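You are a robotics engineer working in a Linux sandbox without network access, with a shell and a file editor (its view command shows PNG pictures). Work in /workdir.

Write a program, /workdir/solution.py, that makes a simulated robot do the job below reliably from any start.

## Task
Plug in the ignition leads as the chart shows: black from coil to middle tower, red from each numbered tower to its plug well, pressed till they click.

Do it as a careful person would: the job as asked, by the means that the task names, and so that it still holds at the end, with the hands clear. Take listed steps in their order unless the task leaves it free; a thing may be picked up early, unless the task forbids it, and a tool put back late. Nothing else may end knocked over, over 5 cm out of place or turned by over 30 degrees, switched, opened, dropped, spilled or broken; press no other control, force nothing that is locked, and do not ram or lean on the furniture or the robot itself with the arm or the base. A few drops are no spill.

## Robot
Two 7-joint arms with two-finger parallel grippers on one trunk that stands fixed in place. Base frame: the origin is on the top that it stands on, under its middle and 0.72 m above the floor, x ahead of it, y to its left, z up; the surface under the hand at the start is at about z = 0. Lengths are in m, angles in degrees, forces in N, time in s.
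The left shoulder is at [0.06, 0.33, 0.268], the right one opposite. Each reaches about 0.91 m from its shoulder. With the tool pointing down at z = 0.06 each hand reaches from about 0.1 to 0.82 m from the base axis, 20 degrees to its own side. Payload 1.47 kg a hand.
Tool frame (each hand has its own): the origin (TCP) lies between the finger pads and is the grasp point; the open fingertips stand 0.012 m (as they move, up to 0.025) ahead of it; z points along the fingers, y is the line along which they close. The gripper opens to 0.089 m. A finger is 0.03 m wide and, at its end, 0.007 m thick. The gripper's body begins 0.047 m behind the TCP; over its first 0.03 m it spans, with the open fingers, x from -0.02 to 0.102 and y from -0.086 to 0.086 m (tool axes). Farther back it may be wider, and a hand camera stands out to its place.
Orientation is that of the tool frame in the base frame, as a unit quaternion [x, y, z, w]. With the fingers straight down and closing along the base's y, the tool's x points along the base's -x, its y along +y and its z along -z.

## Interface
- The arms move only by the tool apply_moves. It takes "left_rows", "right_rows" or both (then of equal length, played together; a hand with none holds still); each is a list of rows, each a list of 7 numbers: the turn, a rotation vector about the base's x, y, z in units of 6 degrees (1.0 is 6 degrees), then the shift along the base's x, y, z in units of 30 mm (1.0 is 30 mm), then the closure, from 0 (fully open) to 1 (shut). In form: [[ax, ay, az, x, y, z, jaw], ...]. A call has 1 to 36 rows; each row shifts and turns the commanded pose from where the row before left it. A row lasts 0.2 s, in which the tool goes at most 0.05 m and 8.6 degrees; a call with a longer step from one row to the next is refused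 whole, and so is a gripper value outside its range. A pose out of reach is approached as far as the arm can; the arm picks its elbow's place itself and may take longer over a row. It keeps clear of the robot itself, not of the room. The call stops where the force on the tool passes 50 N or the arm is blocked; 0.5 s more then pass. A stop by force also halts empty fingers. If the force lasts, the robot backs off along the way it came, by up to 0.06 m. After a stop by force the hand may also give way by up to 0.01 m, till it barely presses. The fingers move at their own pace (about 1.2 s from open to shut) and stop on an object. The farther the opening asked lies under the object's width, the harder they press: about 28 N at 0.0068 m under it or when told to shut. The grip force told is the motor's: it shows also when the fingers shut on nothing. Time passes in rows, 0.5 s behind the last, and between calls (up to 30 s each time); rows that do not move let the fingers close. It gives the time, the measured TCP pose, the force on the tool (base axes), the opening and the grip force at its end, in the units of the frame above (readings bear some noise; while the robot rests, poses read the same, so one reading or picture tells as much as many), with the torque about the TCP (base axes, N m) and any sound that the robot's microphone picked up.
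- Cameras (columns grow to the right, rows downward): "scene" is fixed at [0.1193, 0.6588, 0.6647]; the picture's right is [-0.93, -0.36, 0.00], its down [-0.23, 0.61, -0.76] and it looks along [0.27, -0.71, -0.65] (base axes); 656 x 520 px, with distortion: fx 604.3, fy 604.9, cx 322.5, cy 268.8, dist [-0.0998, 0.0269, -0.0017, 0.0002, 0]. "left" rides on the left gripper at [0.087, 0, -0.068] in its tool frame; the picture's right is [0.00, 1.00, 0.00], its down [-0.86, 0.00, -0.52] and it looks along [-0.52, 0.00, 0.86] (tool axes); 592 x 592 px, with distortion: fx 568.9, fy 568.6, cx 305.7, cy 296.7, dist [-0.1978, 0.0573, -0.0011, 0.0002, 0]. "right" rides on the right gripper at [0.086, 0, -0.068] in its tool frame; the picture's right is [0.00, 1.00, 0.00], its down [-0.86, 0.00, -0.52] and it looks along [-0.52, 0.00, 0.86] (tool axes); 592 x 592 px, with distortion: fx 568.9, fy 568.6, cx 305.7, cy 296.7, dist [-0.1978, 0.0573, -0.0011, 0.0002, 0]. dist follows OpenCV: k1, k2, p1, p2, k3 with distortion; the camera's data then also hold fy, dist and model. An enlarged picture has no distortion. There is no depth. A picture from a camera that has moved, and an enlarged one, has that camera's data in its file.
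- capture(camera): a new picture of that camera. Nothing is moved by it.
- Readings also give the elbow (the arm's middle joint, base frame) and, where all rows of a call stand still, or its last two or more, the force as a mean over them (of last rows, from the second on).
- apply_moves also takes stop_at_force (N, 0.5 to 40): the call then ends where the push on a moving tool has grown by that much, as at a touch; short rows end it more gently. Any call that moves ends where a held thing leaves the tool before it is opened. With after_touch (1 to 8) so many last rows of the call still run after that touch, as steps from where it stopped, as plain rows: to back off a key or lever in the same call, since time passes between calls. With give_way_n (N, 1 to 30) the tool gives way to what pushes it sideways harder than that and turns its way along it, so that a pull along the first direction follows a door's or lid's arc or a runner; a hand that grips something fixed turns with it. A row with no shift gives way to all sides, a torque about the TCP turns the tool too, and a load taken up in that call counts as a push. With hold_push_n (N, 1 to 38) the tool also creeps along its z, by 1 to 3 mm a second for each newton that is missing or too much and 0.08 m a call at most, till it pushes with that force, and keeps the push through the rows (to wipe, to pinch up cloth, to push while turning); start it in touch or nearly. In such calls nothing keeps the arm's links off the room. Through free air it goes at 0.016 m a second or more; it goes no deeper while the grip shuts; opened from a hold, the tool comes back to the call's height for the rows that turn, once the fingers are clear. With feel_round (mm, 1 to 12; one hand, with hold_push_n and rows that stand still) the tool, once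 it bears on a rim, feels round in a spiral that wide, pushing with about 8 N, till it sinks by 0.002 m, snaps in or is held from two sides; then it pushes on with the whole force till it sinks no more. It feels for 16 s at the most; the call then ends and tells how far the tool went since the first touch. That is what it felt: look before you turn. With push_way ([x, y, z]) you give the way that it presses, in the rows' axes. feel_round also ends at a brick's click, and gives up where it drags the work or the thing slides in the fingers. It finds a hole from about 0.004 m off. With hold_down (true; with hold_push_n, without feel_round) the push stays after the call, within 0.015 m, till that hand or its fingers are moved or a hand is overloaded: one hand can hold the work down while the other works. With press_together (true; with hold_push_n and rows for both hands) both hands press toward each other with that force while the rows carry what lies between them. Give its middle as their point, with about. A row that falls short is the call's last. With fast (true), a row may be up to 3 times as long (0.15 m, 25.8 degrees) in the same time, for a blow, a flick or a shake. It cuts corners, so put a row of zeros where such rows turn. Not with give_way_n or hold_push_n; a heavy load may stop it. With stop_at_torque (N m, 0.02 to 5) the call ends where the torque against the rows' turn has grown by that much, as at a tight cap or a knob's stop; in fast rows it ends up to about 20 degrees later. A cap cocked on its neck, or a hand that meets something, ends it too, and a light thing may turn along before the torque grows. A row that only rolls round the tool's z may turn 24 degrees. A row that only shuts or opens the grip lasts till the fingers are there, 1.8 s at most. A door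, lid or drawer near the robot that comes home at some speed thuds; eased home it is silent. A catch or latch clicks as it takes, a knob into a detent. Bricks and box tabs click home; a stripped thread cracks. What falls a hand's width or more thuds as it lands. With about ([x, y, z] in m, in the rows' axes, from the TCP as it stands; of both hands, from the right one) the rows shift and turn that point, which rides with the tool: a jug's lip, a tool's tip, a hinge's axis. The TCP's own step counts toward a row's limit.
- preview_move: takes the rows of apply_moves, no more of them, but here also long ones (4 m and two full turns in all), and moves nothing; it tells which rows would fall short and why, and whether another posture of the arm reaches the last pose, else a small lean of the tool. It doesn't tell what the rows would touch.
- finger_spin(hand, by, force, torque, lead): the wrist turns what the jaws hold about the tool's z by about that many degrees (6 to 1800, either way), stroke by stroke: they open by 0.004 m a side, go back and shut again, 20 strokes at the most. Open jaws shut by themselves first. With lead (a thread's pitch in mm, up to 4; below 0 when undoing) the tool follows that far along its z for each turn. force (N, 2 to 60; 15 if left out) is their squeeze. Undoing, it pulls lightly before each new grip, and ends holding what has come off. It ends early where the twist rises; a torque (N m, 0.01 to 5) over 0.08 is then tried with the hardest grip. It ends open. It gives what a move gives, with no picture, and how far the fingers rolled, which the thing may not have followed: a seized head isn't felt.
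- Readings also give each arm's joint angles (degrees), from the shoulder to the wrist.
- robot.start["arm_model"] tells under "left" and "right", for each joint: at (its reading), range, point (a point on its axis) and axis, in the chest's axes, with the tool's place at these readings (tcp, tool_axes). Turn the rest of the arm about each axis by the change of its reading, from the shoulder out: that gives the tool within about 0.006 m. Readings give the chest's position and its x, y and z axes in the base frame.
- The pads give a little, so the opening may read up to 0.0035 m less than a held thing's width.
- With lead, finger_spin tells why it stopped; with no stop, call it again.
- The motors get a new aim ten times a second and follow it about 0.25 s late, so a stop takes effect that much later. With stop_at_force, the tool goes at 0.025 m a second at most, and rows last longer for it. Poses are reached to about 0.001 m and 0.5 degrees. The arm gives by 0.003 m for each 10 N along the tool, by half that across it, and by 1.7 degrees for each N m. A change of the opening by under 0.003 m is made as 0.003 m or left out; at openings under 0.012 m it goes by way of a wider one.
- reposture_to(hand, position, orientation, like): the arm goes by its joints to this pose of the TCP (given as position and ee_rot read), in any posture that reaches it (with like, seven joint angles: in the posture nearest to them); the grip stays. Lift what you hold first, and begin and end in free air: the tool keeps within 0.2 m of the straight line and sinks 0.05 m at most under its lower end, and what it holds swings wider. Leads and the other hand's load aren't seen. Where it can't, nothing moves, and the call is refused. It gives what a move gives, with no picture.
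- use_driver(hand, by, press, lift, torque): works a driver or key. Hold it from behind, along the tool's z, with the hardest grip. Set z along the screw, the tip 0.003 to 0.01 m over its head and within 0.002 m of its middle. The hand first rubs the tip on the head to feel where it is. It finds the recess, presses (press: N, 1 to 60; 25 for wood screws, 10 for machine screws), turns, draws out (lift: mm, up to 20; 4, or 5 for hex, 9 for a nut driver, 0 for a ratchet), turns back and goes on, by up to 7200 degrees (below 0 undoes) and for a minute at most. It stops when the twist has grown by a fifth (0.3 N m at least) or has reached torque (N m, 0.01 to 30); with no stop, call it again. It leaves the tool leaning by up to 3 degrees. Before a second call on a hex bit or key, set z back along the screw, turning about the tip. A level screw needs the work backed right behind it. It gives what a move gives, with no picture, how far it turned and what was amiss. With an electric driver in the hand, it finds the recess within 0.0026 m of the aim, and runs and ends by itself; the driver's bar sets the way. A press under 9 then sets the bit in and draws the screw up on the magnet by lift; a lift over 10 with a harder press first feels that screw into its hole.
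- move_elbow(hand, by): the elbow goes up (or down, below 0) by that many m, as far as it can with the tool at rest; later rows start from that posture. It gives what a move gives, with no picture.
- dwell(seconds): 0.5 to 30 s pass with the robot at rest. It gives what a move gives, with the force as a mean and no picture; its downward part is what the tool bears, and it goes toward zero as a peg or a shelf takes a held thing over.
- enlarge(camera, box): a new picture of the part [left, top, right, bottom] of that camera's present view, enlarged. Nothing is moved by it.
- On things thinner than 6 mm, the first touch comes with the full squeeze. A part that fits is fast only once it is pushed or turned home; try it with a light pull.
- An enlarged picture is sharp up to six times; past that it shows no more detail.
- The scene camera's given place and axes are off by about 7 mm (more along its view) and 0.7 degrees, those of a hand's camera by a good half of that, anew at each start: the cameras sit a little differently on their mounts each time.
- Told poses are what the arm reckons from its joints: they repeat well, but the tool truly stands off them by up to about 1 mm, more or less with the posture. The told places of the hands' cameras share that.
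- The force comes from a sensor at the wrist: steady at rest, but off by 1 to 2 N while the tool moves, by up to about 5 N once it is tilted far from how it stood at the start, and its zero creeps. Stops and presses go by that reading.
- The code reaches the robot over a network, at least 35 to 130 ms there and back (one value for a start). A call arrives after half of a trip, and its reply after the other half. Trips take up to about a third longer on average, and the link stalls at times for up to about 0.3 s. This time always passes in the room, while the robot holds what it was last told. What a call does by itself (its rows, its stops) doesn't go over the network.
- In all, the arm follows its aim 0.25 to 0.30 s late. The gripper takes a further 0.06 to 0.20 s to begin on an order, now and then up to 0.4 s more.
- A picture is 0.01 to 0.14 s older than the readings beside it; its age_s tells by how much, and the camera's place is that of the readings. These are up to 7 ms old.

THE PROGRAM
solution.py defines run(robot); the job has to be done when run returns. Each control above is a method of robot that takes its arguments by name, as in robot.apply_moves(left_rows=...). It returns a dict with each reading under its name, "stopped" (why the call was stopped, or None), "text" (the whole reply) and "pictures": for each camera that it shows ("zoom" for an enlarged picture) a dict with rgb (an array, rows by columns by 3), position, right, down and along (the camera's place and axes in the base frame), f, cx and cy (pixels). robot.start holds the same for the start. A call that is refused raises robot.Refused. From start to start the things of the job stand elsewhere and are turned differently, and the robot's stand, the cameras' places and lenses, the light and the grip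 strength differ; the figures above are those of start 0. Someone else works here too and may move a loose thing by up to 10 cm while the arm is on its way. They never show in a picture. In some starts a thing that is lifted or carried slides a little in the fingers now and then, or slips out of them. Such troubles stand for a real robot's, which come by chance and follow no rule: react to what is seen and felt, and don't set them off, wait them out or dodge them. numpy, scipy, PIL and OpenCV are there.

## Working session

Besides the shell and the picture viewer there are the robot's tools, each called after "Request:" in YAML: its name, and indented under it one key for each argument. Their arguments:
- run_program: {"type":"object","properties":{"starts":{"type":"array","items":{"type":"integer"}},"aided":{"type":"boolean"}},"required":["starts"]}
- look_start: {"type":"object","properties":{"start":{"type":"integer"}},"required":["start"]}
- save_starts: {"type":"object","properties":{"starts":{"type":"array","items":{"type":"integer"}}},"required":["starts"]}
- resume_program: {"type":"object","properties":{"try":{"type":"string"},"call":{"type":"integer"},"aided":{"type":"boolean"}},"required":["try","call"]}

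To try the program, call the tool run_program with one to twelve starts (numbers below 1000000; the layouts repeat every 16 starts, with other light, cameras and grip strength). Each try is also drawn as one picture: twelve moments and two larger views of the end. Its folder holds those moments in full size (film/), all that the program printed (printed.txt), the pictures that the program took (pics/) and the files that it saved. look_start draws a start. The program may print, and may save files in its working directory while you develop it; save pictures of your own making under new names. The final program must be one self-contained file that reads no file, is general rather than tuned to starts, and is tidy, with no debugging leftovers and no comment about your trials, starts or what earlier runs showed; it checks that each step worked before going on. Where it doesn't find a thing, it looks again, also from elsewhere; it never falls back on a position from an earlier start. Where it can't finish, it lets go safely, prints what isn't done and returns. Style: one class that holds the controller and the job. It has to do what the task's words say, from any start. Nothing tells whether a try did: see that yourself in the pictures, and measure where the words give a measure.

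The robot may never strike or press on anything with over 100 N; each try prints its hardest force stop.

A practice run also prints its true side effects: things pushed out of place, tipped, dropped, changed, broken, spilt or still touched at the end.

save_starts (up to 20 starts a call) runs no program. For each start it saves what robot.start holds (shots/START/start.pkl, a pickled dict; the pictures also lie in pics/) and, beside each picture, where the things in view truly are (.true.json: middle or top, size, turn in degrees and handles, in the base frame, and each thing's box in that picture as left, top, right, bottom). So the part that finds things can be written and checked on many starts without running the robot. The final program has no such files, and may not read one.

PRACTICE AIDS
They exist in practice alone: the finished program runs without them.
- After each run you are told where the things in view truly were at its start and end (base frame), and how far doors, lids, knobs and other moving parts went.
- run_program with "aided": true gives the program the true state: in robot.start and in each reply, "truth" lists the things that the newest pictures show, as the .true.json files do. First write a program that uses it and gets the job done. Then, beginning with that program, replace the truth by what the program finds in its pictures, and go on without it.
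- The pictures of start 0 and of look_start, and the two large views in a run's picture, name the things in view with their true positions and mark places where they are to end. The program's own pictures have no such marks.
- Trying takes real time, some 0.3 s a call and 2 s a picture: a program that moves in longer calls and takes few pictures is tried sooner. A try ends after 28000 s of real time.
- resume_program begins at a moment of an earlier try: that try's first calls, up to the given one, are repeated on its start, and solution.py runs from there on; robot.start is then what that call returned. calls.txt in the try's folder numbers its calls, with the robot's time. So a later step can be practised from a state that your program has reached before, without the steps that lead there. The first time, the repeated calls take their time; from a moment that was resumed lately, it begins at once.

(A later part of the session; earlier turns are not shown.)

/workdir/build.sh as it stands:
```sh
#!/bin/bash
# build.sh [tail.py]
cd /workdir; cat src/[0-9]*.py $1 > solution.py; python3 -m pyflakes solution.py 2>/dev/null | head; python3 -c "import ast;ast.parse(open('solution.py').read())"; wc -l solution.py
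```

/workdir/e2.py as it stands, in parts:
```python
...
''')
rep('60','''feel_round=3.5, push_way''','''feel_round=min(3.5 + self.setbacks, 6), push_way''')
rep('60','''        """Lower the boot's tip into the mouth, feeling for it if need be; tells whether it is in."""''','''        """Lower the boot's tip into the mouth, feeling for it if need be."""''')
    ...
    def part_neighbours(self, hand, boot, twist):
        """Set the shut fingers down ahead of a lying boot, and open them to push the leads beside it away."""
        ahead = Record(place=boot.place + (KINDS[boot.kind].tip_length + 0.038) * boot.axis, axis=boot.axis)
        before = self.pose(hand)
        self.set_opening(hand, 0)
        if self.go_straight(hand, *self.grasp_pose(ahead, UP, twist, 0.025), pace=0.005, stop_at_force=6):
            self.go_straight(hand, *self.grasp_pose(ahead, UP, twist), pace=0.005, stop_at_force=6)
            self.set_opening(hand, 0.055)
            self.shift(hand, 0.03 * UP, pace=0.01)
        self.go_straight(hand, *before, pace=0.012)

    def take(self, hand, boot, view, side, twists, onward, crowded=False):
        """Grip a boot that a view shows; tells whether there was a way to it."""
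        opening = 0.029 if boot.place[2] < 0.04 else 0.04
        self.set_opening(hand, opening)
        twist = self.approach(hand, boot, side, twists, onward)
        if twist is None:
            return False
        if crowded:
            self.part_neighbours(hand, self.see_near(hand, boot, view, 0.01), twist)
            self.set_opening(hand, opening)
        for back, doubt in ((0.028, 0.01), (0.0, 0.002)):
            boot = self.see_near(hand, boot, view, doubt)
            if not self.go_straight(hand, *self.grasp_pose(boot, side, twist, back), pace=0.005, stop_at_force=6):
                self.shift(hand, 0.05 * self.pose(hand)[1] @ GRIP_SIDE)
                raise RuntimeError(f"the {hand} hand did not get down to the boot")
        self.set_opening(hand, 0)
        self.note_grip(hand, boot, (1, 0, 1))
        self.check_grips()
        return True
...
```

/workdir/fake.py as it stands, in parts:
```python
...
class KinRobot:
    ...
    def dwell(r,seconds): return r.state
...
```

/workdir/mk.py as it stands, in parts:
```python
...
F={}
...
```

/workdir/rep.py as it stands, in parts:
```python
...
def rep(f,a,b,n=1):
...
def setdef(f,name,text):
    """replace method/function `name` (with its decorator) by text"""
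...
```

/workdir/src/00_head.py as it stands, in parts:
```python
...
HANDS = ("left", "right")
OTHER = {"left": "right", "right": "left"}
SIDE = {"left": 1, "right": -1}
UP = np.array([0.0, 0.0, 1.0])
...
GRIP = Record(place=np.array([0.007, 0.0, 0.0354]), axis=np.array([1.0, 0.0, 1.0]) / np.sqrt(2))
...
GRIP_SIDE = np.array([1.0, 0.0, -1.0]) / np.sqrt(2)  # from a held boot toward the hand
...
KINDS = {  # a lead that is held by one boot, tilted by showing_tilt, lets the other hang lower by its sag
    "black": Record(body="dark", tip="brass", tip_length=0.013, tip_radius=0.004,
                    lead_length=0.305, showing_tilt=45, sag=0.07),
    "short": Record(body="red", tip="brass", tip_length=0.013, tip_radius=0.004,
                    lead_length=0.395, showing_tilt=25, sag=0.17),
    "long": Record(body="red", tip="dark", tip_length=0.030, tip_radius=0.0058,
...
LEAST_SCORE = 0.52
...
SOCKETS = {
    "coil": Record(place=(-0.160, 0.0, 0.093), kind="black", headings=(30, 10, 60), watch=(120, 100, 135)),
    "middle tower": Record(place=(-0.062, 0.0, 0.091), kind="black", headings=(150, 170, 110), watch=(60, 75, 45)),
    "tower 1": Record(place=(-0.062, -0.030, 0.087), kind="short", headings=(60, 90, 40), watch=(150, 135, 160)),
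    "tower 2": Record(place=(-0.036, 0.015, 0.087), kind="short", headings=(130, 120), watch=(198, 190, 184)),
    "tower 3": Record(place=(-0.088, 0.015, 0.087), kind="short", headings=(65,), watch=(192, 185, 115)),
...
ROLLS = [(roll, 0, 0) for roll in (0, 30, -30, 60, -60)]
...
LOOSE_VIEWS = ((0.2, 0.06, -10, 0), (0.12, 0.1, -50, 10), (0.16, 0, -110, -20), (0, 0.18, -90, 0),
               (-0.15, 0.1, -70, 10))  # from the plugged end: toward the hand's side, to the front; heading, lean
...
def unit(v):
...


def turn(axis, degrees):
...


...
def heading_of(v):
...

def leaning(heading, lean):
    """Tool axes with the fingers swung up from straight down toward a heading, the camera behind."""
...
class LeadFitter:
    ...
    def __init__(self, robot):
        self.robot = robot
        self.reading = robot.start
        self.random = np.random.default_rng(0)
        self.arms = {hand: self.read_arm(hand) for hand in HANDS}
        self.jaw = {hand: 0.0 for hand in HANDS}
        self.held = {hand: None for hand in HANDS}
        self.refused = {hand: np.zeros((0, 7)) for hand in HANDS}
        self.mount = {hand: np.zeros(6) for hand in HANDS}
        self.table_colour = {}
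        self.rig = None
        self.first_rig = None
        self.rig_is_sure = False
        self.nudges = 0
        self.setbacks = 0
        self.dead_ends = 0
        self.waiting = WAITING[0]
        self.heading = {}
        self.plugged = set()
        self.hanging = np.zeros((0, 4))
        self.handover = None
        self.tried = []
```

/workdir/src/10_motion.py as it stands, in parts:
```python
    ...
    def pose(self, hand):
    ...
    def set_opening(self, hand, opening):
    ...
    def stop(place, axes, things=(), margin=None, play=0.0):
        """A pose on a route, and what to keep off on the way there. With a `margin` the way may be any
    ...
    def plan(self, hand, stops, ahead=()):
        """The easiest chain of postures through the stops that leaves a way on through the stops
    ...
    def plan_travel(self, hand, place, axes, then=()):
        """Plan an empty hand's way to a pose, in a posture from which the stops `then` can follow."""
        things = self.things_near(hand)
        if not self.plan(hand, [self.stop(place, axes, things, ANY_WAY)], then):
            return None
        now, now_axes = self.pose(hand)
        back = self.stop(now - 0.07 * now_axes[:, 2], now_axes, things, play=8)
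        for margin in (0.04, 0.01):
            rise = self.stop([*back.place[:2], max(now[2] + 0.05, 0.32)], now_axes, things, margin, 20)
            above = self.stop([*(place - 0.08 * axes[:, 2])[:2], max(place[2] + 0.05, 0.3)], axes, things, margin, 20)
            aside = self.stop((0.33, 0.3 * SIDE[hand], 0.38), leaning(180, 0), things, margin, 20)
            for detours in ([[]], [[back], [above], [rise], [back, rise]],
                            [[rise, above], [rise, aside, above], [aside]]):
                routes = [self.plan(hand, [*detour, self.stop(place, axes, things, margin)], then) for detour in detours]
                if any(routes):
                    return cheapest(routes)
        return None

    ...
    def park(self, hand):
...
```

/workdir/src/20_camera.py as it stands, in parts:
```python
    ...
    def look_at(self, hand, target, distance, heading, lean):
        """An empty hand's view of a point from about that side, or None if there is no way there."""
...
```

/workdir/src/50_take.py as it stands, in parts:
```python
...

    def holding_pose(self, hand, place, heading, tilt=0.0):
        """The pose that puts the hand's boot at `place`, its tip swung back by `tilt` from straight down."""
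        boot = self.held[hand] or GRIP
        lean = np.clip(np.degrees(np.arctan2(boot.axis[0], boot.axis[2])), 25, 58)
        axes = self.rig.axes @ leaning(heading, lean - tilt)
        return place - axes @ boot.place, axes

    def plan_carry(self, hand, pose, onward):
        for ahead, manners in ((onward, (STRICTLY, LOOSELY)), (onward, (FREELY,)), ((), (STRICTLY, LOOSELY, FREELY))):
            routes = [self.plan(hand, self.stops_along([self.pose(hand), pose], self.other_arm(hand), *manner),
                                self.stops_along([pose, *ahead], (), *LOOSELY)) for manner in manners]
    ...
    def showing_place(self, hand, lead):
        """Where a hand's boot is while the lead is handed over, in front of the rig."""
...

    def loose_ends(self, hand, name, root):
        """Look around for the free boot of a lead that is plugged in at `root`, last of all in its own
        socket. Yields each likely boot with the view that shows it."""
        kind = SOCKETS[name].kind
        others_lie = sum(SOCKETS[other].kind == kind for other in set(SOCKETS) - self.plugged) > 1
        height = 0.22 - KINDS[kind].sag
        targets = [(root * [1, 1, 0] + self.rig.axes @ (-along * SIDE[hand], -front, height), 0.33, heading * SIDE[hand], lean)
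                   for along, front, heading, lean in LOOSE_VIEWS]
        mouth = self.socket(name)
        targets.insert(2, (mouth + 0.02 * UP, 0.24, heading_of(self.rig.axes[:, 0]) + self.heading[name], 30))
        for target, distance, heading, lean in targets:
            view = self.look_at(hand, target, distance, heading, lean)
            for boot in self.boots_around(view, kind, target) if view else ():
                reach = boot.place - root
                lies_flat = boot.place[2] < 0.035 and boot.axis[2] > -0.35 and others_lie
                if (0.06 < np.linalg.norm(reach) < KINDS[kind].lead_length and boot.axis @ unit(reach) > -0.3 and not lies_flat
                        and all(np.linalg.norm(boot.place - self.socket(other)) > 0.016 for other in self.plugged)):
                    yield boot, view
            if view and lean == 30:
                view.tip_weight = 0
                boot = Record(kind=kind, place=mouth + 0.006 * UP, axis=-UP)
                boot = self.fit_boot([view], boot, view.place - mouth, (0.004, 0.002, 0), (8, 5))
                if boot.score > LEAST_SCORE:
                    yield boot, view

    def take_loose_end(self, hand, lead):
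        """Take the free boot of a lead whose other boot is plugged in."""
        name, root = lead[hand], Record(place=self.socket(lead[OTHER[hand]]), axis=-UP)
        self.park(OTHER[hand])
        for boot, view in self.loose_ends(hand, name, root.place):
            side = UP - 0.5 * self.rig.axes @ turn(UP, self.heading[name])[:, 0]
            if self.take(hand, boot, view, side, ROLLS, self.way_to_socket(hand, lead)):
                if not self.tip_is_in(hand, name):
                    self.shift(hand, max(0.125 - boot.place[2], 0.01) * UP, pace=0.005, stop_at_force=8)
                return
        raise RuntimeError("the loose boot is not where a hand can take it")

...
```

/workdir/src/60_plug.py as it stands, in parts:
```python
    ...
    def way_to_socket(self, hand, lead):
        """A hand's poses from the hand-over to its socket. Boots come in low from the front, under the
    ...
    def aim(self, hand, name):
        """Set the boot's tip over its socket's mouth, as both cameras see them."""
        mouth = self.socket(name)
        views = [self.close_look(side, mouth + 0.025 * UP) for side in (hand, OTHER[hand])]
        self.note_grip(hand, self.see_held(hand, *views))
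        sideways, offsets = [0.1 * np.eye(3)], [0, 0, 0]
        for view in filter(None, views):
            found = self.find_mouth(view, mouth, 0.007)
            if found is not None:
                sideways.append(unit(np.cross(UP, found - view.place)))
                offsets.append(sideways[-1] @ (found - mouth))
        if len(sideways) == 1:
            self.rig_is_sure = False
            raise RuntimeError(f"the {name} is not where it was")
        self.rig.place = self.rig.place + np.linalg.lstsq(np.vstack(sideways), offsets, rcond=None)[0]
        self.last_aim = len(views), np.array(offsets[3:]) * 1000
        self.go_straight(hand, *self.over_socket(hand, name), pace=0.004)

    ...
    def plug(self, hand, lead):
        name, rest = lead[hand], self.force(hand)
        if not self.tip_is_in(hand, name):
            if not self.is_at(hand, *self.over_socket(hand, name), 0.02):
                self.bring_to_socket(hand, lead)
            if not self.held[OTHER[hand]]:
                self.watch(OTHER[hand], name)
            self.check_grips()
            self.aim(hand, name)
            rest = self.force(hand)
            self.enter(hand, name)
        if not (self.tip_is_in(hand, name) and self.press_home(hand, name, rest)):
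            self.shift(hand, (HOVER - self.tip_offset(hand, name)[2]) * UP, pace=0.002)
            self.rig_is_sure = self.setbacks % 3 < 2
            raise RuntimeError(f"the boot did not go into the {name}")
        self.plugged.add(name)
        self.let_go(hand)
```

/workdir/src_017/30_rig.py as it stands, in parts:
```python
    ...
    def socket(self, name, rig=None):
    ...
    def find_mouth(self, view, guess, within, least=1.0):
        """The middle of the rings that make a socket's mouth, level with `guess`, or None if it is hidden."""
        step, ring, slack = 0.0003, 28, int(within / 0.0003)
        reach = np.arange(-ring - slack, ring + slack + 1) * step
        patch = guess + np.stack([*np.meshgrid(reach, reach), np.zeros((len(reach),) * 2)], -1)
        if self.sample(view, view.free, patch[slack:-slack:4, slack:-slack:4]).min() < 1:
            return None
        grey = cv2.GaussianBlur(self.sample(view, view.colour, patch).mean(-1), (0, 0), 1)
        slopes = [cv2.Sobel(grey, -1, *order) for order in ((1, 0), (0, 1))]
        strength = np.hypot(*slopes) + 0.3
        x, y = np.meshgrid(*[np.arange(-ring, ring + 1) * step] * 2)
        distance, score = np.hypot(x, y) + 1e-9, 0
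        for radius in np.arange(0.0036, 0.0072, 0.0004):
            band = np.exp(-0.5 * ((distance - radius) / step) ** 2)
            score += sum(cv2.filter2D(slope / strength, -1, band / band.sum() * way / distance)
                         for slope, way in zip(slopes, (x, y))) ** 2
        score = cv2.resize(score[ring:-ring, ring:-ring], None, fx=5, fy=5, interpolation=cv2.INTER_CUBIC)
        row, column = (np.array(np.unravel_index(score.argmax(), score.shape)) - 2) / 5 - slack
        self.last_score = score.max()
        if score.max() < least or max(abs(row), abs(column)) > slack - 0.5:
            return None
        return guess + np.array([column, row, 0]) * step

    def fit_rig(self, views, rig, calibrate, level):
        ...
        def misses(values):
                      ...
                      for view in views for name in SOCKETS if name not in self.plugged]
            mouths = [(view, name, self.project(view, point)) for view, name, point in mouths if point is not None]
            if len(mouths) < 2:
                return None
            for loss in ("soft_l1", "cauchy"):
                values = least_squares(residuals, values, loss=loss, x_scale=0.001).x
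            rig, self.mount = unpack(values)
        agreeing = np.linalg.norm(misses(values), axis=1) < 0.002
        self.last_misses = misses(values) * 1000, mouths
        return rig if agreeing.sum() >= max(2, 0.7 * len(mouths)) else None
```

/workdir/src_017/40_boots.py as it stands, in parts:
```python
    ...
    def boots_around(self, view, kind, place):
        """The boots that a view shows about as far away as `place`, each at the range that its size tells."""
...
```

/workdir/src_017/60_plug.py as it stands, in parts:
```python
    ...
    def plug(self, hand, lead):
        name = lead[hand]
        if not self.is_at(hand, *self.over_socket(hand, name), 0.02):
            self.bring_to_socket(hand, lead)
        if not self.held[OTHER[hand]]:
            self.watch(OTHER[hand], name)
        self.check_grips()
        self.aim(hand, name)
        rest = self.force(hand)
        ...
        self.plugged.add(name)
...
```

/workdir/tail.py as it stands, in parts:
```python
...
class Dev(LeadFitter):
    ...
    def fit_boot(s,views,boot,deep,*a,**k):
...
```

View /workdir/v/a.png

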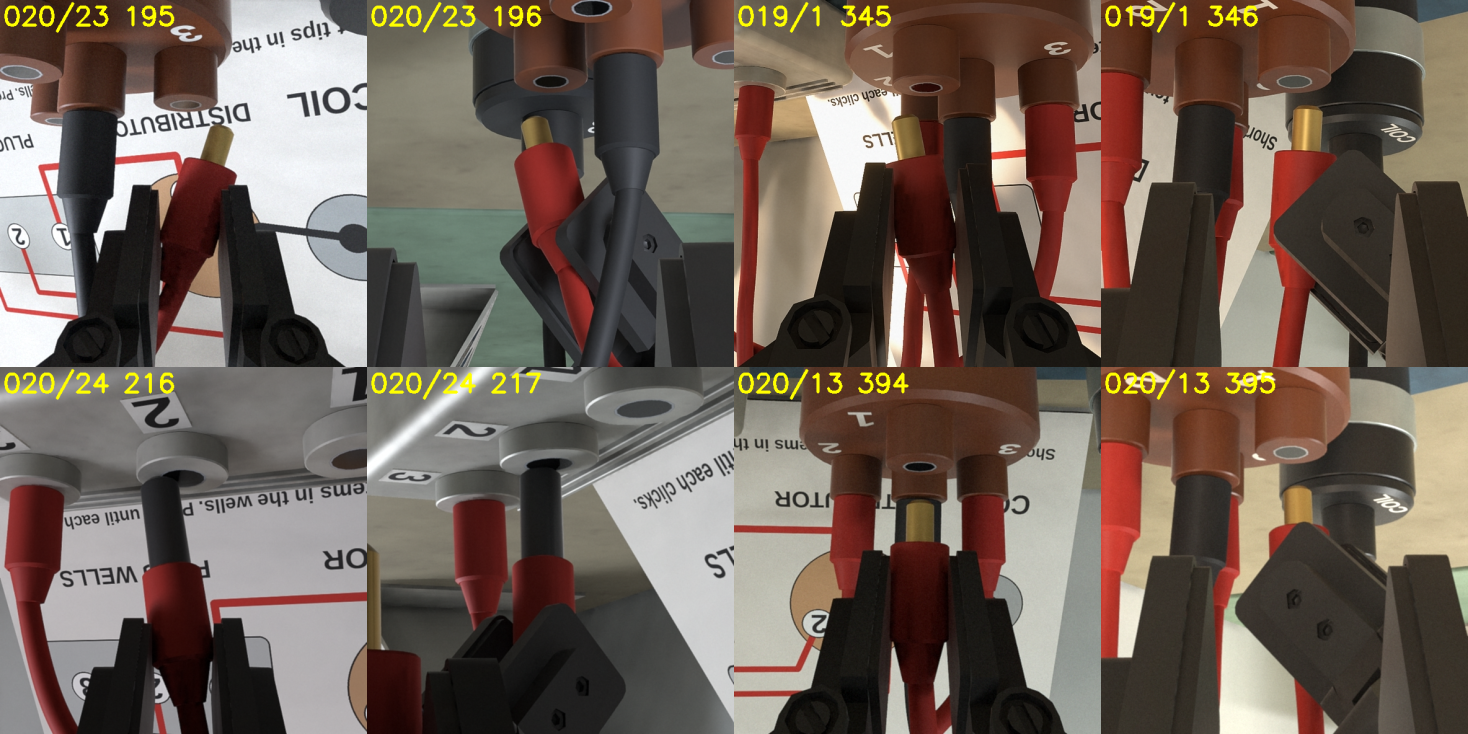

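```bash
cd /workdir && cp -r src src_020 && cat > e3.py <<'E'
from rep import *
rep('30','        self.last_score = score.max()\n','')
rep('30','        self.last_misses = misses(values) * 1000, mouths\n','')
rep('60','        self.last_aim = len(views), np.array(offsets[3:]) * 1000\n','')
setdef('50','holding_pose','''
    def holding_pose(self, hand, place, heading, tilt=0.0):
        """The pose that puts the hand's boot at `place`, its tip swung back by `tilt` from straight down.
        After every other miss, the hand also makes up for a boot that is cocked between the fingers."""
        boot = self.held[hand] or GRIP
        lean = np.clip(np.degrees(np.arctan2(boot.axis[0], boot.axis[2])), 25, 58)
        cocked = np.clip(np.degrees(boot.axis[1]), -14, 14) * (self.misses % 2)
        axes = self.rig.axes @ leaning(heading, lean - tilt) @ turn(GRIP_SIDE, cocked)
        return place - axes @ boot.place, axes
''')
rep('00','''        self.dead_ends = 0
''','''        self.dead_ends = 0
        self.misses = 0
''')
rep('60','''            self.rig_is_sure = self.setbacks % 3 < 2
''','''            self.misses += 1
            self.rig_is_sure = self.misses % 3 > 0
''')
rep('60','''        self.plugged.add(name)
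''','''        self.plugged.add(name)
        self.misses = 0
''')
rep('60','min(3.5 + self.setbacks, 6)','min(3.5 + self.misses, 6)')
rep('50','''        opening = 0.029 if boot.place[2] < 0.04 else 0.04
''','''        opening = 0.023 if crowded else 0.029 if boot.place[2] < 0.04 else 0.04
''')
rep('50','self.set_opening(hand, 0.055)','self.set_opening(hand, 0.065)')
setdef('50','loose_ends','''
    def may_be_loose_end(self, boot, root):
        """Whether a boot can be the free one of the lead that is plugged in at `root`. That one leans on
        its tip where it meets the table, while those of the other leads lie flat."""
        reach = boot.place - root
        others_lie = sum(SOCKETS[name].kind == boot.kind for name in set(SOCKETS) - self.plugged) > 1
        lies_flat = boot.place[2] < 0.035 and boot.axis[2] > -0.35
        return (0.06 < np.linalg.norm(reach) < KINDS[boot.kind].lead_length and boot.axis @ unit(reach) > -0.3
                and not (others_lie and lies_flat)
                and all(np.linalg.norm(boot.place - self.socket(name)) > 0.016 for name in self.plugged))

    def loose_ends(self, hand, name, root):
        """Look for the free boot of a lead that is plugged in at `root`: around the rig, then at and in
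        its own socket. Yields each likely boot with the view that shows it."""
        kind, mouth = SOCKETS[name].kind, self.socket(name)
        level = np.r_[root[:2], 0.22 - KINDS[kind].sag]
        sights = [(level - self.rig.axes @ (aside * SIDE[hand], front, 0), 0.33, heading * SIDE[hand], lean)
                  for aside, front, heading, lean in LOOSE_VIEWS]
        sights.append((mouth + 0.02 * UP, 0.24, heading_of(self.rig.axes[:, 0]) + self.heading[name], 30))
        for sight in sights:
            view = self.look_at(hand, *sight)
            for boot in self.boots_around(view, kind, sight[0]) if view else ():
                if self.may_be_loose_end(boot, root):
                    yield boot, view
        if view:
            view.tip_weight = 0
            standing = Record(kind=kind, place=mouth + 0.006 * UP, axis=-UP)
            boot = self.fit_boot([view], standing, view.place - mouth, (0.004, 0.002, 0), (8, 5))
            if boot.score > LEAST_SCORE:
                yield boot, view
''')
rep('50','''        name, root = lead[hand], Record(place=self.socket(lead[OTHER[hand]]), axis=-UP)
        self.park(OTHER[hand])
        for boot, view in self.loose_ends(hand, name, root.place):
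            side = UP - 0.5 * self.rig.axes @ turn(UP, self.heading[name])[:, 0]
''','''        name = lead[hand]
        side = UP - 0.5 * self.rig.axes @ turn(UP, self.heading[name])[:, 0]
        self.park(OTHER[hand])
        self.reading = self.robot.dwell(seconds=8)
        for boot, view in self.loose_ends(hand, name, self.socket(lead[OTHER[hand]])):
''')
E
python3 e3.py; ./build.sh; awk 'length>120{print FILENAME": "FNR": "$0}' src/*.py
```

```text
1356 solution.py
src/10_motion.py: 284:                 routes = [self.plan(hand, [*detour, self.stop(place, axes, things, margin)], then) for detour in detours]
src/30_rig.py: 62:         values = np.r_[np.radians(heading_of(rig.axes[:, 0])), rig.place[:2], 0, 0, 0, self.mount["left"], self.mount["right"]]
src/50_take.py: 10:         self.held[hand] = Record(kind=boot.kind, place=(boot.place - place) @ axes * keep, axis=unit(boot.axis @ axes * keep))
src/50_take.py: 199:                 if self.take(hand, boot, view, 0.3 * UP - turn(UP, inward)[:, 0], ROLLS, self.way_to_socket(hand, lead)):
src/50_take.py: 265:                 place, axes = self.holding_pose(hand, self.showing_place(hand, lead) * [1, 2, 0.4], 90 - 90 * SIDE[hand], 90)
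```

```bash
cd /workdir && cat > e4.py <<'E'
from rep import *
rep('10','''            for detours in ([[]], [[back], [above], [rise], [back, rise]],
                            [[rise, above], [rise, aside, above], [aside]]):
                routes = [self.plan(hand, [*detour, self.stop(place, axes, things, margin)], then) for detour in detours]
''','''            goal = self.stop(place, axes, things, margin)
            for detours in ([[]], [[back], [above], [rise], [back, rise]],
                            [[rise, above], [rise, aside, above], [aside]]):
                routes = [self.plan(hand, [*detour, goal], then) for detour in detours]
''')
rep('30','''rig.place[:2], 0, 0, 0, self.mount["left"], self.mount["right"]]''','''rig.place[:2], 0, 0, 0,
                       self.mount["left"], self.mount["right"]]''')
rep('50','''@ axes * keep, axis=unit(boot.axis @ axes * keep))''','''@ axes * keep,
                                 axis=unit(boot.axis @ axes * keep))''')
rep('50','''                if self.take(hand, boot, view, 0.3 * UP - turn(UP, inward)[:, 0], ROLLS, self.way_to_socket(hand, lead)):
                    self.handover = hand, {side: [self.pose(side)] for side in HANDS}, self.hanging
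''','''                side = 0.3 * UP - turn(UP, inward)[:, 0]
                if self.take(hand, boot, view, side, ROLLS, self.way_to_socket(hand, lead)):
                    self.handover = hand, {either: [self.pose(either)] for either in HANDS}, self.hanging
''')
rep('50','''                place, axes = self.holding_pose(hand, self.showing_place(hand, lead) * [1, 2, 0.4], 90 - 90 * SIDE[hand], 90)
''','''                lower = self.showing_place(hand, lead) + (0, 0.11 * SIDE[hand], -0.095)
                place, axes = self.holding_pose(hand, lower, 90 - 90 * SIDE[hand], 90)
''')
E
python3 e4.py; python3 mk.py
```

```text
1466 solution.py
```

Request:
run_program:
  starts: [100,101,102,103,104,105,106,107,108,109,112,113]

```text
start 100: the program ran to its end; ended at 639 s after 363 calls; force stops 0; side effects: none; picture: runs/021_start100/film.png
truly, at the start (base frame, m): coil lead middle [0.11, -0.068, 0.005]; short lead boot middle [0.091, 0.07, 0.009], turned 36.0 degrees; short lead boot middle [0.128, -0.206, 0.009], turned -174.0 degrees; spark plug lead middle [0.193, -0.061, 0.005]; short lead boot middle [0.217, 0.122, 0.009], turned -6.0 degrees; long lead boot middle [0.168, -0.252, 0.009], turned 174.0 degrees; spark plug lead middle [0.235, -0.146, 0.005]; short lead boot middle [0.257, 0.037, 0.009], turned -6.0 degrees; long lead boot middle [0.211, -0.337, 0.009], turned 175.0 degrees; spark plug lead middle [0.299, -0.027, 0.005]; short lead boot middle [0.338, 0.154, 0.009], turned -11.0 degrees; long lead boot middle [0.257, -0.215, 0.009], turned 170.0 degrees; ignition chart middle [0.573, -0.152, 0.133], turned -98.0 degrees; ignition rig middle [0.381, -0.147, 0.046], turned -95.0 degrees; fuse box lid middle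 [0.205, -0.643, 0.03], turned -98.0 degrees
truly, at the end (base frame, m): coil lead middle [0.402, -0.041, 0.176]; short lead boot middle [0.395, 0.013, 0.104], turned -67.0 degrees; short lead boot middle [0.387, -0.086, 0.102], turned -126.0 degrees; spark plug lead middle [0.368, -0.156, 0.18]; short lead boot middle [0.356, -0.083, 0.098], turned -34.0 degrees; long lead boot middle [0.376, -0.202, 0.063], turned 162.0 degrees; spark plug lead middle [0.389, -0.183, 0.162]; short lead boot middle [0.402, -0.061, 0.098], turned -33.0 degrees; long lead boot middle [0.368, -0.301, 0.063], turned -126.0 degrees; spark plug lead middle [0.381, -0.192, 0.179]; short lead boot middle [0.398, -0.112, 0.098], turned 33.0 degrees; long lead boot middle [0.372, -0.252, 0.063], turned 159.0 degrees; ignition rig middle [0.381, -0.147, 0.046], turned -95.0 degrees; ignition chart middle [0.573, -0.152, 0.133], turned -98.0 degrees
All leads are plugged in.
plugged 8 real 944 s

start 101: the program ran to its end; ended at 605 s after 352 calls; force stops 0; side effects: none; picture: runs/021_start101/film.png
truly, at the start (base frame, m): coil lead middle [0.199, 0.078, 0.005]; short lead boot middle [0.198, 0.218, 0.009], turned 9.0 degrees; short lead boot middle [0.201, -0.061, 0.009], turned 178.0 degrees; spark plug lead middle [0.223, -0.014, 0.005]; short lead boot middle [0.27, 0.165, 0.009], turned 5.0 degrees; long lead boot middle [0.17, -0.199, 0.009], turned 168.0 degrees; spark plug lead middle [0.272, 0.067, 0.005]; short lead boot middle [0.301, 0.249, 0.009], turned 172.0 degrees; long lead boot middle [0.218, -0.118, 0.009], turned -22.0 degrees; spark plug lead middle [0.316, -0.038, 0.005]; short lead boot middle [0.378, 0.136, 0.009], turned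 -9.0 degrees; long lead boot middle [0.243, -0.216, 0.009], turned -31.0 degrees; ignition rig middle [0.452, -0.039, 0.046], turned -95.0 degrees; ignition chart middle [0.629, 0.017, 0.133], turned -94.0 degrees; fuse box lid middle [0.297, -0.52, 0.03], turned -95.0 degrees
truly, at the end (base frame, m): coil lead middle [0.474, 0.066, 0.176]; short lead boot middle [0.465, 0.121, 0.104], turned -64.0 degrees; short lead boot middle [0.458, 0.022, 0.102], turned -127.0 degrees; spark plug lead middle [0.439, -0.046, 0.181]; short lead boot middle [0.427, 0.025, 0.098], turned -34.0 degrees; long lead boot middle [0.447, -0.094, 0.063], turned -148.0 degrees; spark plug lead middle [0.453, -0.083, 0.18]; short lead boot middle [0.469, -0.004, 0.099], turned 33.0 degrees; long lead boot middle [0.443, -0.144, 0.064], turned 158.0 degrees; spark plug lead middle [0.461, -0.075, 0.162]; short lead boot middle [0.473, 0.047, 0.099], turned -29.0 degrees; long lead boot middle [0.439, -0.193, 0.063], turned -151.0 degrees; ignition rig middle [0.452, -0.039, 0.046], turned -95.0 degrees
All leads are plugged in.
plugged 8 real 898 s

start 102: the program ran to its end; ended at 597 s after 342 calls; force stops 0; side effects: none; picture: runs/021_start102/film.png
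truly, at the start (base frame, m): coil lead middle [0.279, 0.097, 0.032]; short lead boot middle [0.153, 0.149, 0.009], turned 45.0 degrees; short lead boot middle [0.397, 0.046, 0.083], turned -177.0 degrees; spark plug lead middle [0.176, -0.047, 0.01]; short lead boot middle [0.126, 0.13, 0.008], turned -167.0 degrees; long lead boot middle [0.259, -0.22, 0.009], turned 28.0 degrees; spark plug lead middle [0.274, -0.029, 0.005]; short lead boot middle [0.243, 0.153, 0.009], turned 11.0 degrees; long lead boot middle [0.306, -0.219, 0.009], turned -168.0 degrees; spark plug lead middle [0.323, -0.02, 0.005]; short lead boot middle [0.29, 0.161, 0.009], turned 11.0 degrees; long lead boot middle [0.356, -0.211, 0.009], turned -168.0 degrees; ignition chart middle [0.598, 0.057, 0.133], turned -81.0 degrees; ignition rig middle [0.414, 0.023, 0.046], turned -85.0 degrees
truly, at the end (base frame, m): coil lead middle [0.419, 0.13, 0.175]; short lead boot middle [0.401, 0.183, 0.104], turned -46.0 degrees; short lead boot middle [0.41, 0.084, 0.102], turned -119.0 degrees; spark plug lead middle [0.399, 0.02, 0.182]; short lead boot middle [0.379, 0.083, 0.099], turned -99.0 degrees; long lead boot middle [0.418, -0.032, 0.063], turned -87.0 degrees; spark plug lead middle [0.429, -0.011, 0.162]; short lead boot middle [0.421, 0.111, 0.099], turned 10.0 degrees; long lead boot middle [0.427, -0.131, 0.064], turned -134.0 degrees; spark plug lead middle [0.422, -0.02, 0.179]; short lead boot middle [0.425, 0.06, 0.098], turned 43.0 degrees; long lead boot middle [0.422, -0.082, 0.063], turned 172.0 degrees; ignition rig middle [0.414, 0.023, 0.046], turned -85.0 degrees
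All leads are plugged in.
plugged 8 real 878 s

start 103: the program ran to its end; ended at 625 s after 364 calls; force stops 0; side effects: none; picture: runs/021_start103/film.png
truly, at the start (base frame, m): coil lead middle [0.165, -0.17, 0.005]; short lead boot middle [0.136, -0.034, 0.009], turned 40.0 degrees; short lead boot middle [0.194, -0.306, 0.009], turned -170.0 degrees; spark plug lead middle [0.223, -0.048, 0.005]; short lead boot middle [0.186, 0.133, 0.009], turned 13.0 degrees; long lead boot middle [0.262, -0.237, 0.009], turned -166.0 degrees; spark plug lead middle [0.273, -0.082, 0.005]; short lead boot middle [0.236, 0.099, 0.009], turned 13.0 degrees; long lead boot middle [0.311, -0.271, 0.009], turned -166.0 degrees; spark plug lead middle [0.333, -0.133, 0.005]; short lead boot middle [0.291, 0.046, 0.009], turned 9.0 degrees; long lead boot middle [0.403, -0.312, 0.009], turned -153.0 degrees; ignition rig middle [0.401, -0.01, 0.046], turned -83.0 degrees; ignition chart middle [0.594, -0.01, 0.133], turned -79.0 degrees; fuse box lid middle [0.419, -0.614, 0.03], turned -78.0 degrees
truly, at the end (base frame, m): coil lead middle [0.4, 0.098, 0.176]; short lead boot middle [0.381, 0.15, 0.104], turned -42.0 degrees; short lead boot middle [0.394, 0.052, 0.102], turned -114.0 degrees; spark plug lead middle [0.412, -0.052, 0.179]; short lead boot middle [0.411, 0.028, 0.098], turned 52.0 degrees; long lead boot middle [0.414, -0.114, 0.063], turned -164.0 degrees; spark plug lead middle [0.391, -0.02, 0.18]; short lead boot middle [0.363, 0.048, 0.098], turned -13.0 degrees; long lead boot middle [0.408, -0.064, 0.063], turned 177.0 degrees; spark plug lead middle [0.417, -0.043, 0.162]; short lead boot middle [0.404, 0.079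, 0.098], turned -17.0 degrees; long lead boot middle [0.42, -0.163, 0.064], turned -128.0 degrees; ignition rig middle [0.401, -0.01, 0.046], turned -83.0 degrees
All leads are plugged in.
plugged 8 real 944 s

start 104: the program ran to its end; ended at 415 s after 216 calls; force stops 0; side effects: none; picture: runs/021_start104/film.png
truly, at the start (base frame, m): coil lead middle [0.171, 0.1, 0.005]; short lead boot middle [0.195, 0.237, 0.009], turned -1.0 degrees; spark plug lead middle [0.226, -0.108, 0.005]; short lead boot middle [0.187, 0.073, 0.009], turned -177.0 degrees; long lead boot middle [0.256, -0.298, 0.009], turned 6.0 degrees; spark plug lead middle [0.222, -0.043, 0.008]; short lead boot middle [0.254, 0.139, 0.008], turned -10.0 degrees; spark plug lead middle [0.293, 0.073, 0.005]; short lead boot middle [0.312, 0.256, 0.009], turned -4.0 degrees; long lead boot middle [0.272, -0.119, 0.009], turned 176.0 degrees; ignition chart middle [0.575, -0.071, 0.133], turned -94.0 degrees; ignition rig middle [0.395, 0.01, 0.046], turned -97.0 degrees
truly, at the end (base frame, m): coil lead middle [0.42, 0.115, 0.177]; short lead boot middle [0.416, 0.17, 0.105], turned -66.0 degrees; short lead boot middle [0.403, 0.071, 0.103], turned -131.0 degrees; spark plug lead middle [0.271, -0.027, 0.01]; short lead boot middle [0.242, 0.156, 0.009], turned -169.0 degrees; long lead boot middle [0.275, -0.215, 0.009], turned -21.0 degrees; spark plug lead middle [0.247, -0.058, 0.006]; short lead boot middle [0.335, 0.104, 0.01], turned -162.0 degrees; long lead boot middle [0.162, -0.231, 0.01], turned -57.0 degrees; spark plug lead middle [0.396, -0.025, 0.162]; short lead boot middle [0.421, 0.096, 0.099], turned -6.0 degrees; long lead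 boot middle [0.375, -0.143, 0.063], turned -124.0 degrees; fuse box lid middle [0.248, -0.559, 0.03], turned -95.0 degrees; main fuse middle [0.137, -0.504, 0.006], turned -95.0 degrees
Setback: no way for the right hand to carry its boot.
Setback: no way for the right hand to carry its boot.
Setback: no way for the right hand to carry its boot.
Setback: no way for the right hand to carry its boot.
Setback: no way for the right hand to carry its boot.
Setback: no way for the right hand to carry its boot.
Setback: no way for the right hand to carry its boot.
Setback: no way for the right hand to carry its boot.
Traceback (most recent call last):
  File "solution.py", line 1462, in run
    try: s.run()
         ~~~~~^^
  File "solution.py", line 1351, in run
    if all(self.fit_lead(lead) for lead in LEADS):
       ~~~^^^^^^^^^^^^^^^^^^^^^^^^^^^^^^^^^^^^^^^
  File "solution.py", line 1351, in <genexpr>
    if all(self.fit_lead(lead) for lead in LEADS):
           ~~~~~~~~~~~~~^^^^^^
  File "solution.py", line 1413, in fit_lead
    assert super().fit_lead(lead),'lead failed'
           ~~~~~~~~~~~~~~~~^^^^^^
AssertionError: lead failed

plugged 4 real 635 s

start 105: the program ran to its end; ended at 640 s after 375 calls; force stops 0; side effects: none; picture: runs/021_start105/film.png
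truly, at the start (base frame, m): coil lead middle [0.181, -0.042, 0.005]; short lead boot middle [0.159, 0.096, 0.009], turned 19.0 degrees; short lead boot middle [0.204, -0.18, 0.009], turned -173.0 degrees; spark plug lead middle [0.378, -0.129, 0.005]; short lead boot middle [0.328, 0.049, 0.008], turned 18.0 degrees; long lead boot middle [0.418, -0.318, 0.008], turned -169.0 degrees; spark plug lead middle [0.269, 0.046, 0.005]; short lead boot middle [0.258, 0.23, 0.009], turned 5.0 degrees; long lead boot middle [0.28, -0.147, 0.009], turned -174.0 degrees; spark plug lead middle [0.344, 0.106, 0.011]; short lead boot middle [0.39, 0.283, 0.009], turned -13.0 degrees; long lead boot middle [0.253, -0.06, 0.01], turned 164.0 degrees; ignition chart middle [0.607, 0.031, 0.133], turned -81.0 degrees; ignition rig middle [0.45, -0.04, 0.049], turned -81.0 degrees; fuse box lid middle [0.399, -0.559, 0.03], turned -81.0 degrees
truly, at the end (base frame, m): coil lead middle [0.455, 0.07, 0.176]; short lead boot middle [0.437, 0.122, 0.104], turned -49.0 degrees; short lead boot middle [0.449, 0.024, 0.102], turned -120.0 degrees; spark plug lead middle [0.447, -0.047, 0.181]; short lead boot middle [0.419, 0.02, 0.099], turned -24.0 degrees; long lead boot middle [0.463, -0.092, 0.063], turned -157.0 degrees; spark plug lead middle [0.469, -0.071, 0.162]; short lead boot middle [0.46, 0.051, 0.098], turned 10.0 degrees; long lead boot middle [0.476, -0.191, 0.063], turned -133.0 degrees; spark plug lead middle [0.466, -0.076, 0.18]; short lead boot middle [0.466, 0.0, 0.098], turned -71.0 degrees; long lead boot middle [0.469, -0.142, 0.063], turned -58.0 degrees; ignition rig middle [0.456, -0.038, 0.046], turned -83.0 degrees
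All leads are plugged in.
plugged 8 real 909 s

start 106: the program ran to its end; ended at 616 s after 356 calls; force stops 0; side effects: none; picture: runs/021_start106/film.png
truly, at the start (base frame, m): coil lead middle [0.149, -0.04, 0.005]; short lead boot middle [0.109, 0.094, 0.009], turned 45.0 degrees; short lead boot middle [0.188, -0.173, 0.009], turned -166.0 degrees; spark plug lead middle [0.21, 0.021, 0.005]; short lead boot middle [0.157, 0.197, 0.009], turned 18.0 degrees; long lead boot middle [0.265, -0.165, 0.009], turned -162.0 degrees; spark plug lead middle [0.28, -0.06, 0.005]; short lead boot middle [0.258, 0.123, 0.009], turned 8.0 degrees; long lead boot middle [0.302, -0.252, 0.009], turned -171.0 degrees; spark plug lead middle [0.326, -0.076, 0.005]; short lead boot middle [0.307, 0.107, 0.009], turned 7.0 degrees; long lead boot middle [0.346, -0.268, 0.009], turned -172.0 degrees; ignition rig middle [0.423, 0.022, 0.046], turned -75.0 degrees; ignition chart middle [0.615, 0.021, 0.133], turned -80.0 degrees
truly, at the end (base frame, m): coil lead middle [0.407, 0.128, 0.176]; short lead boot middle [0.381, 0.177, 0.104], turned -52.0 degrees; short lead boot middle [0.407, 0.082, 0.102], turned -110.0 degrees; spark plug lead middle [0.414, 0.011, 0.182]; short lead boot middle [0.377, 0.074, 0.099], turned -6.0 degrees; long lead boot middle [0.437, -0.031, 0.064], turned -154.0 degrees; spark plug lead middle [0.444, -0.009, 0.162]; short lead boot middle [0.413, 0.111, 0.099], turned 21.0 degrees; long lead boot middle [0.463, -0.127, 0.063], turned -124.0 degrees; spark plug lead middle [0.44, -0.017, 0.18]; short lead boot middle [0.427, 0.061, 0.098], turned 60.0 degrees; long lead boot middle [0.45, -0.079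, 0.063], turned -154.0 degrees; ignition rig middle [0.423, 0.022, 0.046], turned -75.0 degrees
All leads are plugged in.
plugged 8 real 905 s

start 107: the program ran to its end; ended at 602 s after 351 calls; force stops 0; side effects: none; picture: runs/021_start107/film.png
truly, at the start (base frame, m): coil lead middle [0.157, -0.053, 0.005]; short lead boot middle [0.173, 0.085, 0.009], turned 22.0 degrees; short lead boot middle [0.14, -0.192, 0.009], turned 171.0 degrees; spark plug lead middle [0.239, 0.155, 0.005]; long lead boot middle [0.273, -0.035, 0.008], turned -169.0 degrees; spark plug lead middle [0.258, 0.075, 0.013]; short lead boot middle [0.296, 0.255, 0.009], turned 167.0 degrees; long lead boot middle [0.237, -0.116, 0.008], turned -6.0 degrees; spark plug lead middle [0.285, -0.028, 0.005]; short lead boot middle [0.269, 0.156, 0.009], turned 6.0 degrees; long lead boot middle [0.301, -0.22, 0.009], turned -175.0 degrees; ignition rig middle [0.402, 0.027, 0.046], turned -80.0 degrees; ignition chart middle [0.587, 0.077, 0.133], turned -85.0 degrees
truly, at the end (base frame, m): coil lead middle [0.395, 0.135, 0.176]; short lead boot middle [0.375, 0.185, 0.104], turned -68.0 degrees; short lead boot middle [0.392, 0.088, 0.102], turned -95.0 degrees; spark plug lead middle [0.416, -0.015, 0.179]; short lead boot middle [0.41, 0.065, 0.098], turned 55.0 degrees; long lead boot middle [0.421, -0.077, 0.063], turned -159.0 degrees; spark plug lead middle [0.394, 0.017, 0.18]; short lead boot middle [0.362, 0.083, 0.098], turned 15.0 degrees; long lead boot middle [0.412, -0.027, 0.063], turned -154.0 degrees; spark plug lead middle [0.42, -0.005, 0.161]; short lead boot middle [0.401, 0.116, 0.098], turned 13.0 degrees; long lead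 boot middle [0.429, -0.125, 0.063], turned -128.0 degrees; ignition rig middle [0.402, 0.027, 0.046], turned -80.0 degrees
All leads are plugged in.
plugged 8 real 901 s

start 108: the program ran to its end; ended at 631 s after 360 calls; force stops 0; side effects: none; picture: runs/021_start108/film.png
truly, at the start (base frame, m): coil lead middle [0.169, 0.176, 0.005]; short lead boot middle [0.183, 0.037, 0.009], turned -176.0 degrees; spark plug lead middle [0.236, 0.148, 0.005]; long lead boot middle [0.251, -0.044, 0.009], turned -173.0 degrees; spark plug lead middle [0.288, 0.045, 0.005]; short lead boot middle [0.277, 0.229, 0.009], turned 5.0 degrees; long lead boot middle [0.299, -0.148, 0.009], turned -175.0 degrees; spark plug lead middle [0.316, 0.177, 0.005]; short lead boot middle [0.306, 0.361, 0.009], turned 4.0 degrees; long lead boot middle [0.326, -0.016, 0.009], turned -175.0 degrees; ignition rig middle [0.424, 0.085, 0.046], turned -84.0 degrees; ignition chart middle [0.603, 0.169, 0.133], turned -82.0 degrees
truly, at the end (base frame, m): coil lead middle [0.426, 0.192, 0.176]; short lead boot middle [0.407, 0.245, 0.104], turned -50.0 degrees; short lead boot middle [0.419, 0.146, 0.102], turned -118.0 degrees; spark plug lead middle [0.415, 0.075, 0.181]; short lead boot middle [0.388, 0.143, 0.098], turned 4.0 degrees; long lead boot middle [0.43, 0.03, 0.063], turned -164.0 degrees; spark plug lead middle [0.44, 0.051, 0.162]; short lead boot middle [0.429, 0.174, 0.098], turned -23.0 degrees; long lead boot middle [0.441, -0.069, 0.063], turned -133.0 degrees; spark plug lead middle [0.435, 0.042, 0.179]; short lead boot middle [0.435, 0.122, 0.098], turned 39.0 degrees; long lead boot middle [0.436, -0.019, 0.064], turned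 -160.0 degrees; ignition rig middle [0.424, 0.085, 0.046], turned -84.0 degrees
All leads are plugged in.
plugged 8 real 938 s

start 109: the program ran to its end; ended at 615 s after 358 calls; force stops 0; side effects: none; picture: runs/021_start109/film.png
truly, at the start (base frame, m): coil lead middle [0.175, 0.016, 0.005]; short lead boot middle [0.153, 0.154, 0.009], turned 38.0 degrees; short lead boot middle [0.198, -0.121, 0.009], turned -173.0 degrees; spark plug lead middle [0.236, 0.089, 0.005]; short lead boot middle [0.211, 0.272, 0.009], turned 9.0 degrees; long lead boot middle [0.262, -0.102, 0.009], turned -170.0 degrees; spark plug lead middle [0.273, 0.104, 0.005]; short lead boot middle [0.243, 0.286, 0.009], turned 11.0 degrees; long lead boot middle [0.304, -0.086, 0.009], turned -169.0 degrees; spark plug lead middle [0.323, 0.067, 0.005]; short lead boot middle [0.287, 0.248, 0.009], turned 13.0 degrees; long lead boot middle [0.361, -0.122, 0.009], turned -167.0 degrees; ignition rig middle [0.41, 0.143, 0.046], turned -78.0 degrees; ignition chart middle [0.6, 0.142, 0.133], turned -83.0 degrees
truly, at the end (base frame, m): coil lead middle [0.402, 0.25, 0.176]; short lead boot middle [0.378, 0.301, 0.104], turned -44.0 degrees; short lead boot middle [0.399, 0.204, 0.102], turned -111.0 degrees; spark plug lead middle [0.425, 0.102, 0.179]; short lead boot middle [0.417, 0.181, 0.098], turned 52.0 degrees; long lead boot middle [0.431, 0.04, 0.063], turned -161.0 degrees; spark plug lead middle [0.429, 0.11, 0.162]; short lead boot middle [0.407, 0.232, 0.098], turned -12.0 degrees; long lead boot middle [0.441, -0.008, 0.064], turned -131.0 degrees; spark plug lead middle [0.402, 0.133, 0.181]; short lead boot middle [0.368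, 0.198, 0.098], turned -1.0 degrees; long lead boot middle [0.421, 0.089, 0.063], turned -158.0 degrees; ignition rig middle [0.41, 0.143, 0.046], turned -78.0 degrees
All leads are plugged in.
plugged 8 real 912 s

start 112: the program ran to its end; ended at 619 s after 367 calls; force stops 0; side effects: none; picture: runs/021_start112/film.png
truly, at the start (base frame, m): coil lead middle [0.167, -0.025, 0.005]; short lead boot middle [0.175, 0.115, 0.009], turned 25.0 degrees; short lead boot middle [0.16, -0.164, 0.009], turned 175.0 degrees; spark plug lead middle [0.226, -0.054, 0.005]; short lead boot middle [0.24, 0.13, 0.009], turned 168.0 degrees; long lead boot middle [0.203, -0.246, 0.009], turned -14.0 degrees; spark plug lead middle [0.262, 0.067, 0.005]; short lead boot middle [0.265, 0.252, 0.009], turned 4.0 degrees; long lead boot middle [0.256, -0.126, 0.009], turned 179.0 degrees; spark plug lead middle [0.302, -0.007, 0.005]; short lead boot middle [0.31, 0.177, 0.009], turned -1.0 degrees; long lead boot middle [0.294, -0.2, 0.009], turned 180.0 degrees; ignition rig middle [0.42, 0.06, 0.046], turned -100.0 degrees; ignition chart middle [0.61, 0.009, 0.133], turned -95.0 degrees
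truly, at the end (base frame, m): coil lead middle [0.45, 0.164, 0.177]; short lead boot middle [0.448, 0.219, 0.104], turned -70.0 degrees; short lead boot middle [0.432, 0.121, 0.102], turned -115.0 degrees; spark plug lead middle [0.409, 0.054, 0.18]; short lead boot middle [0.401, 0.126, 0.098], turned -10.0 degrees; long lead boot middle [0.411, 0.006, 0.063], turned 174.0 degrees; spark plug lead middle [0.418, 0.016, 0.179]; short lead boot middle [0.441, 0.093, 0.098], turned 29.0 degrees; long lead boot middle [0.403, -0.043, 0.063], turned 169.0 degrees; spark plug lead middle [0.426, 0.023, 0.162]; short lead boot middle [0.449, 0.144, 0.098], turned -48.0 degrees; long lead boot middle [0.394, -0.092, 0.063], turned -145.0 degrees; ignition rig middle [0.42, 0.06, 0.046], turned -100.0 degrees
All leads are plugged in.
plugged 8 real 953 s

start 113: the program ran to its end; ended at 669 s after 384 calls; force stops 0; side effects: none; picture: runs/021_start113/film.png
truly, at the start (base frame, m): coil lead middle [0.193, 0.043, 0.005]; short lead boot middle [0.183, 0.182, 0.009], turned 15.0 degrees; short lead boot middle [0.203, -0.097, 0.009], turned -178.0 degrees; spark plug lead middle [0.27, 0.118, 0.005]; short lead boot middle [0.287, 0.302, 0.009], turned 172.0 degrees; long lead boot middle [0.235, -0.071, 0.009], turned -14.0 degrees; spark plug lead middle [0.265, 0.058, 0.011]; short lead boot middle [0.193, 0.228, 0.009], turned 23.0 degrees; long lead boot middle [0.325, -0.125, 0.009], turned -163.0 degrees; spark plug lead middle [0.339, 0.032, 0.005]; short lead boot middle [0.33, 0.217, 0.009], turned 4.0 degrees; long lead boot middle [0.348, -0.16, 0.009], turned -175.0 degrees; ignition chart middle [0.609, 0.076,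 0.133], turned -83.0 degrees; ignition rig middle [0.425, -0.013, 0.046], turned -86.0 degrees
truly, at the end (base frame, m): coil lead middle [0.431, 0.094, 0.176]; short lead boot middle [0.415, 0.147, 0.104], turned -54.0 degrees; short lead boot middle [0.422, 0.048, 0.102], turned -119.0 degrees; spark plug lead middle [0.437, -0.048, 0.162]; short lead boot middle [0.434, 0.075, 0.098], turned -24.0 degrees; long lead boot middle [0.435, -0.168, 0.063], turned -134.0 degrees; spark plug lead middle [0.429, -0.048, 0.18]; short lead boot middle [0.438, 0.024, 0.098], turned -152.0 degrees; long lead boot middle [0.432, -0.118, 0.063], turned 5.0 degrees; spark plug lead middle [0.415, -0.019, 0.181]; short lead boot middle [0.392, 0.047, 0.098], turned -29.0 degrees; long lead boot middle [0.429, -0.068, 0.063], turned -124.0 degrees; ignition rig middle [0.425, -0.013, 0.046], turned -86.0 degrees
Setback: the right hand has no hold on its boot.
All leads are plugged in.
plugged 8 real 956 s
```

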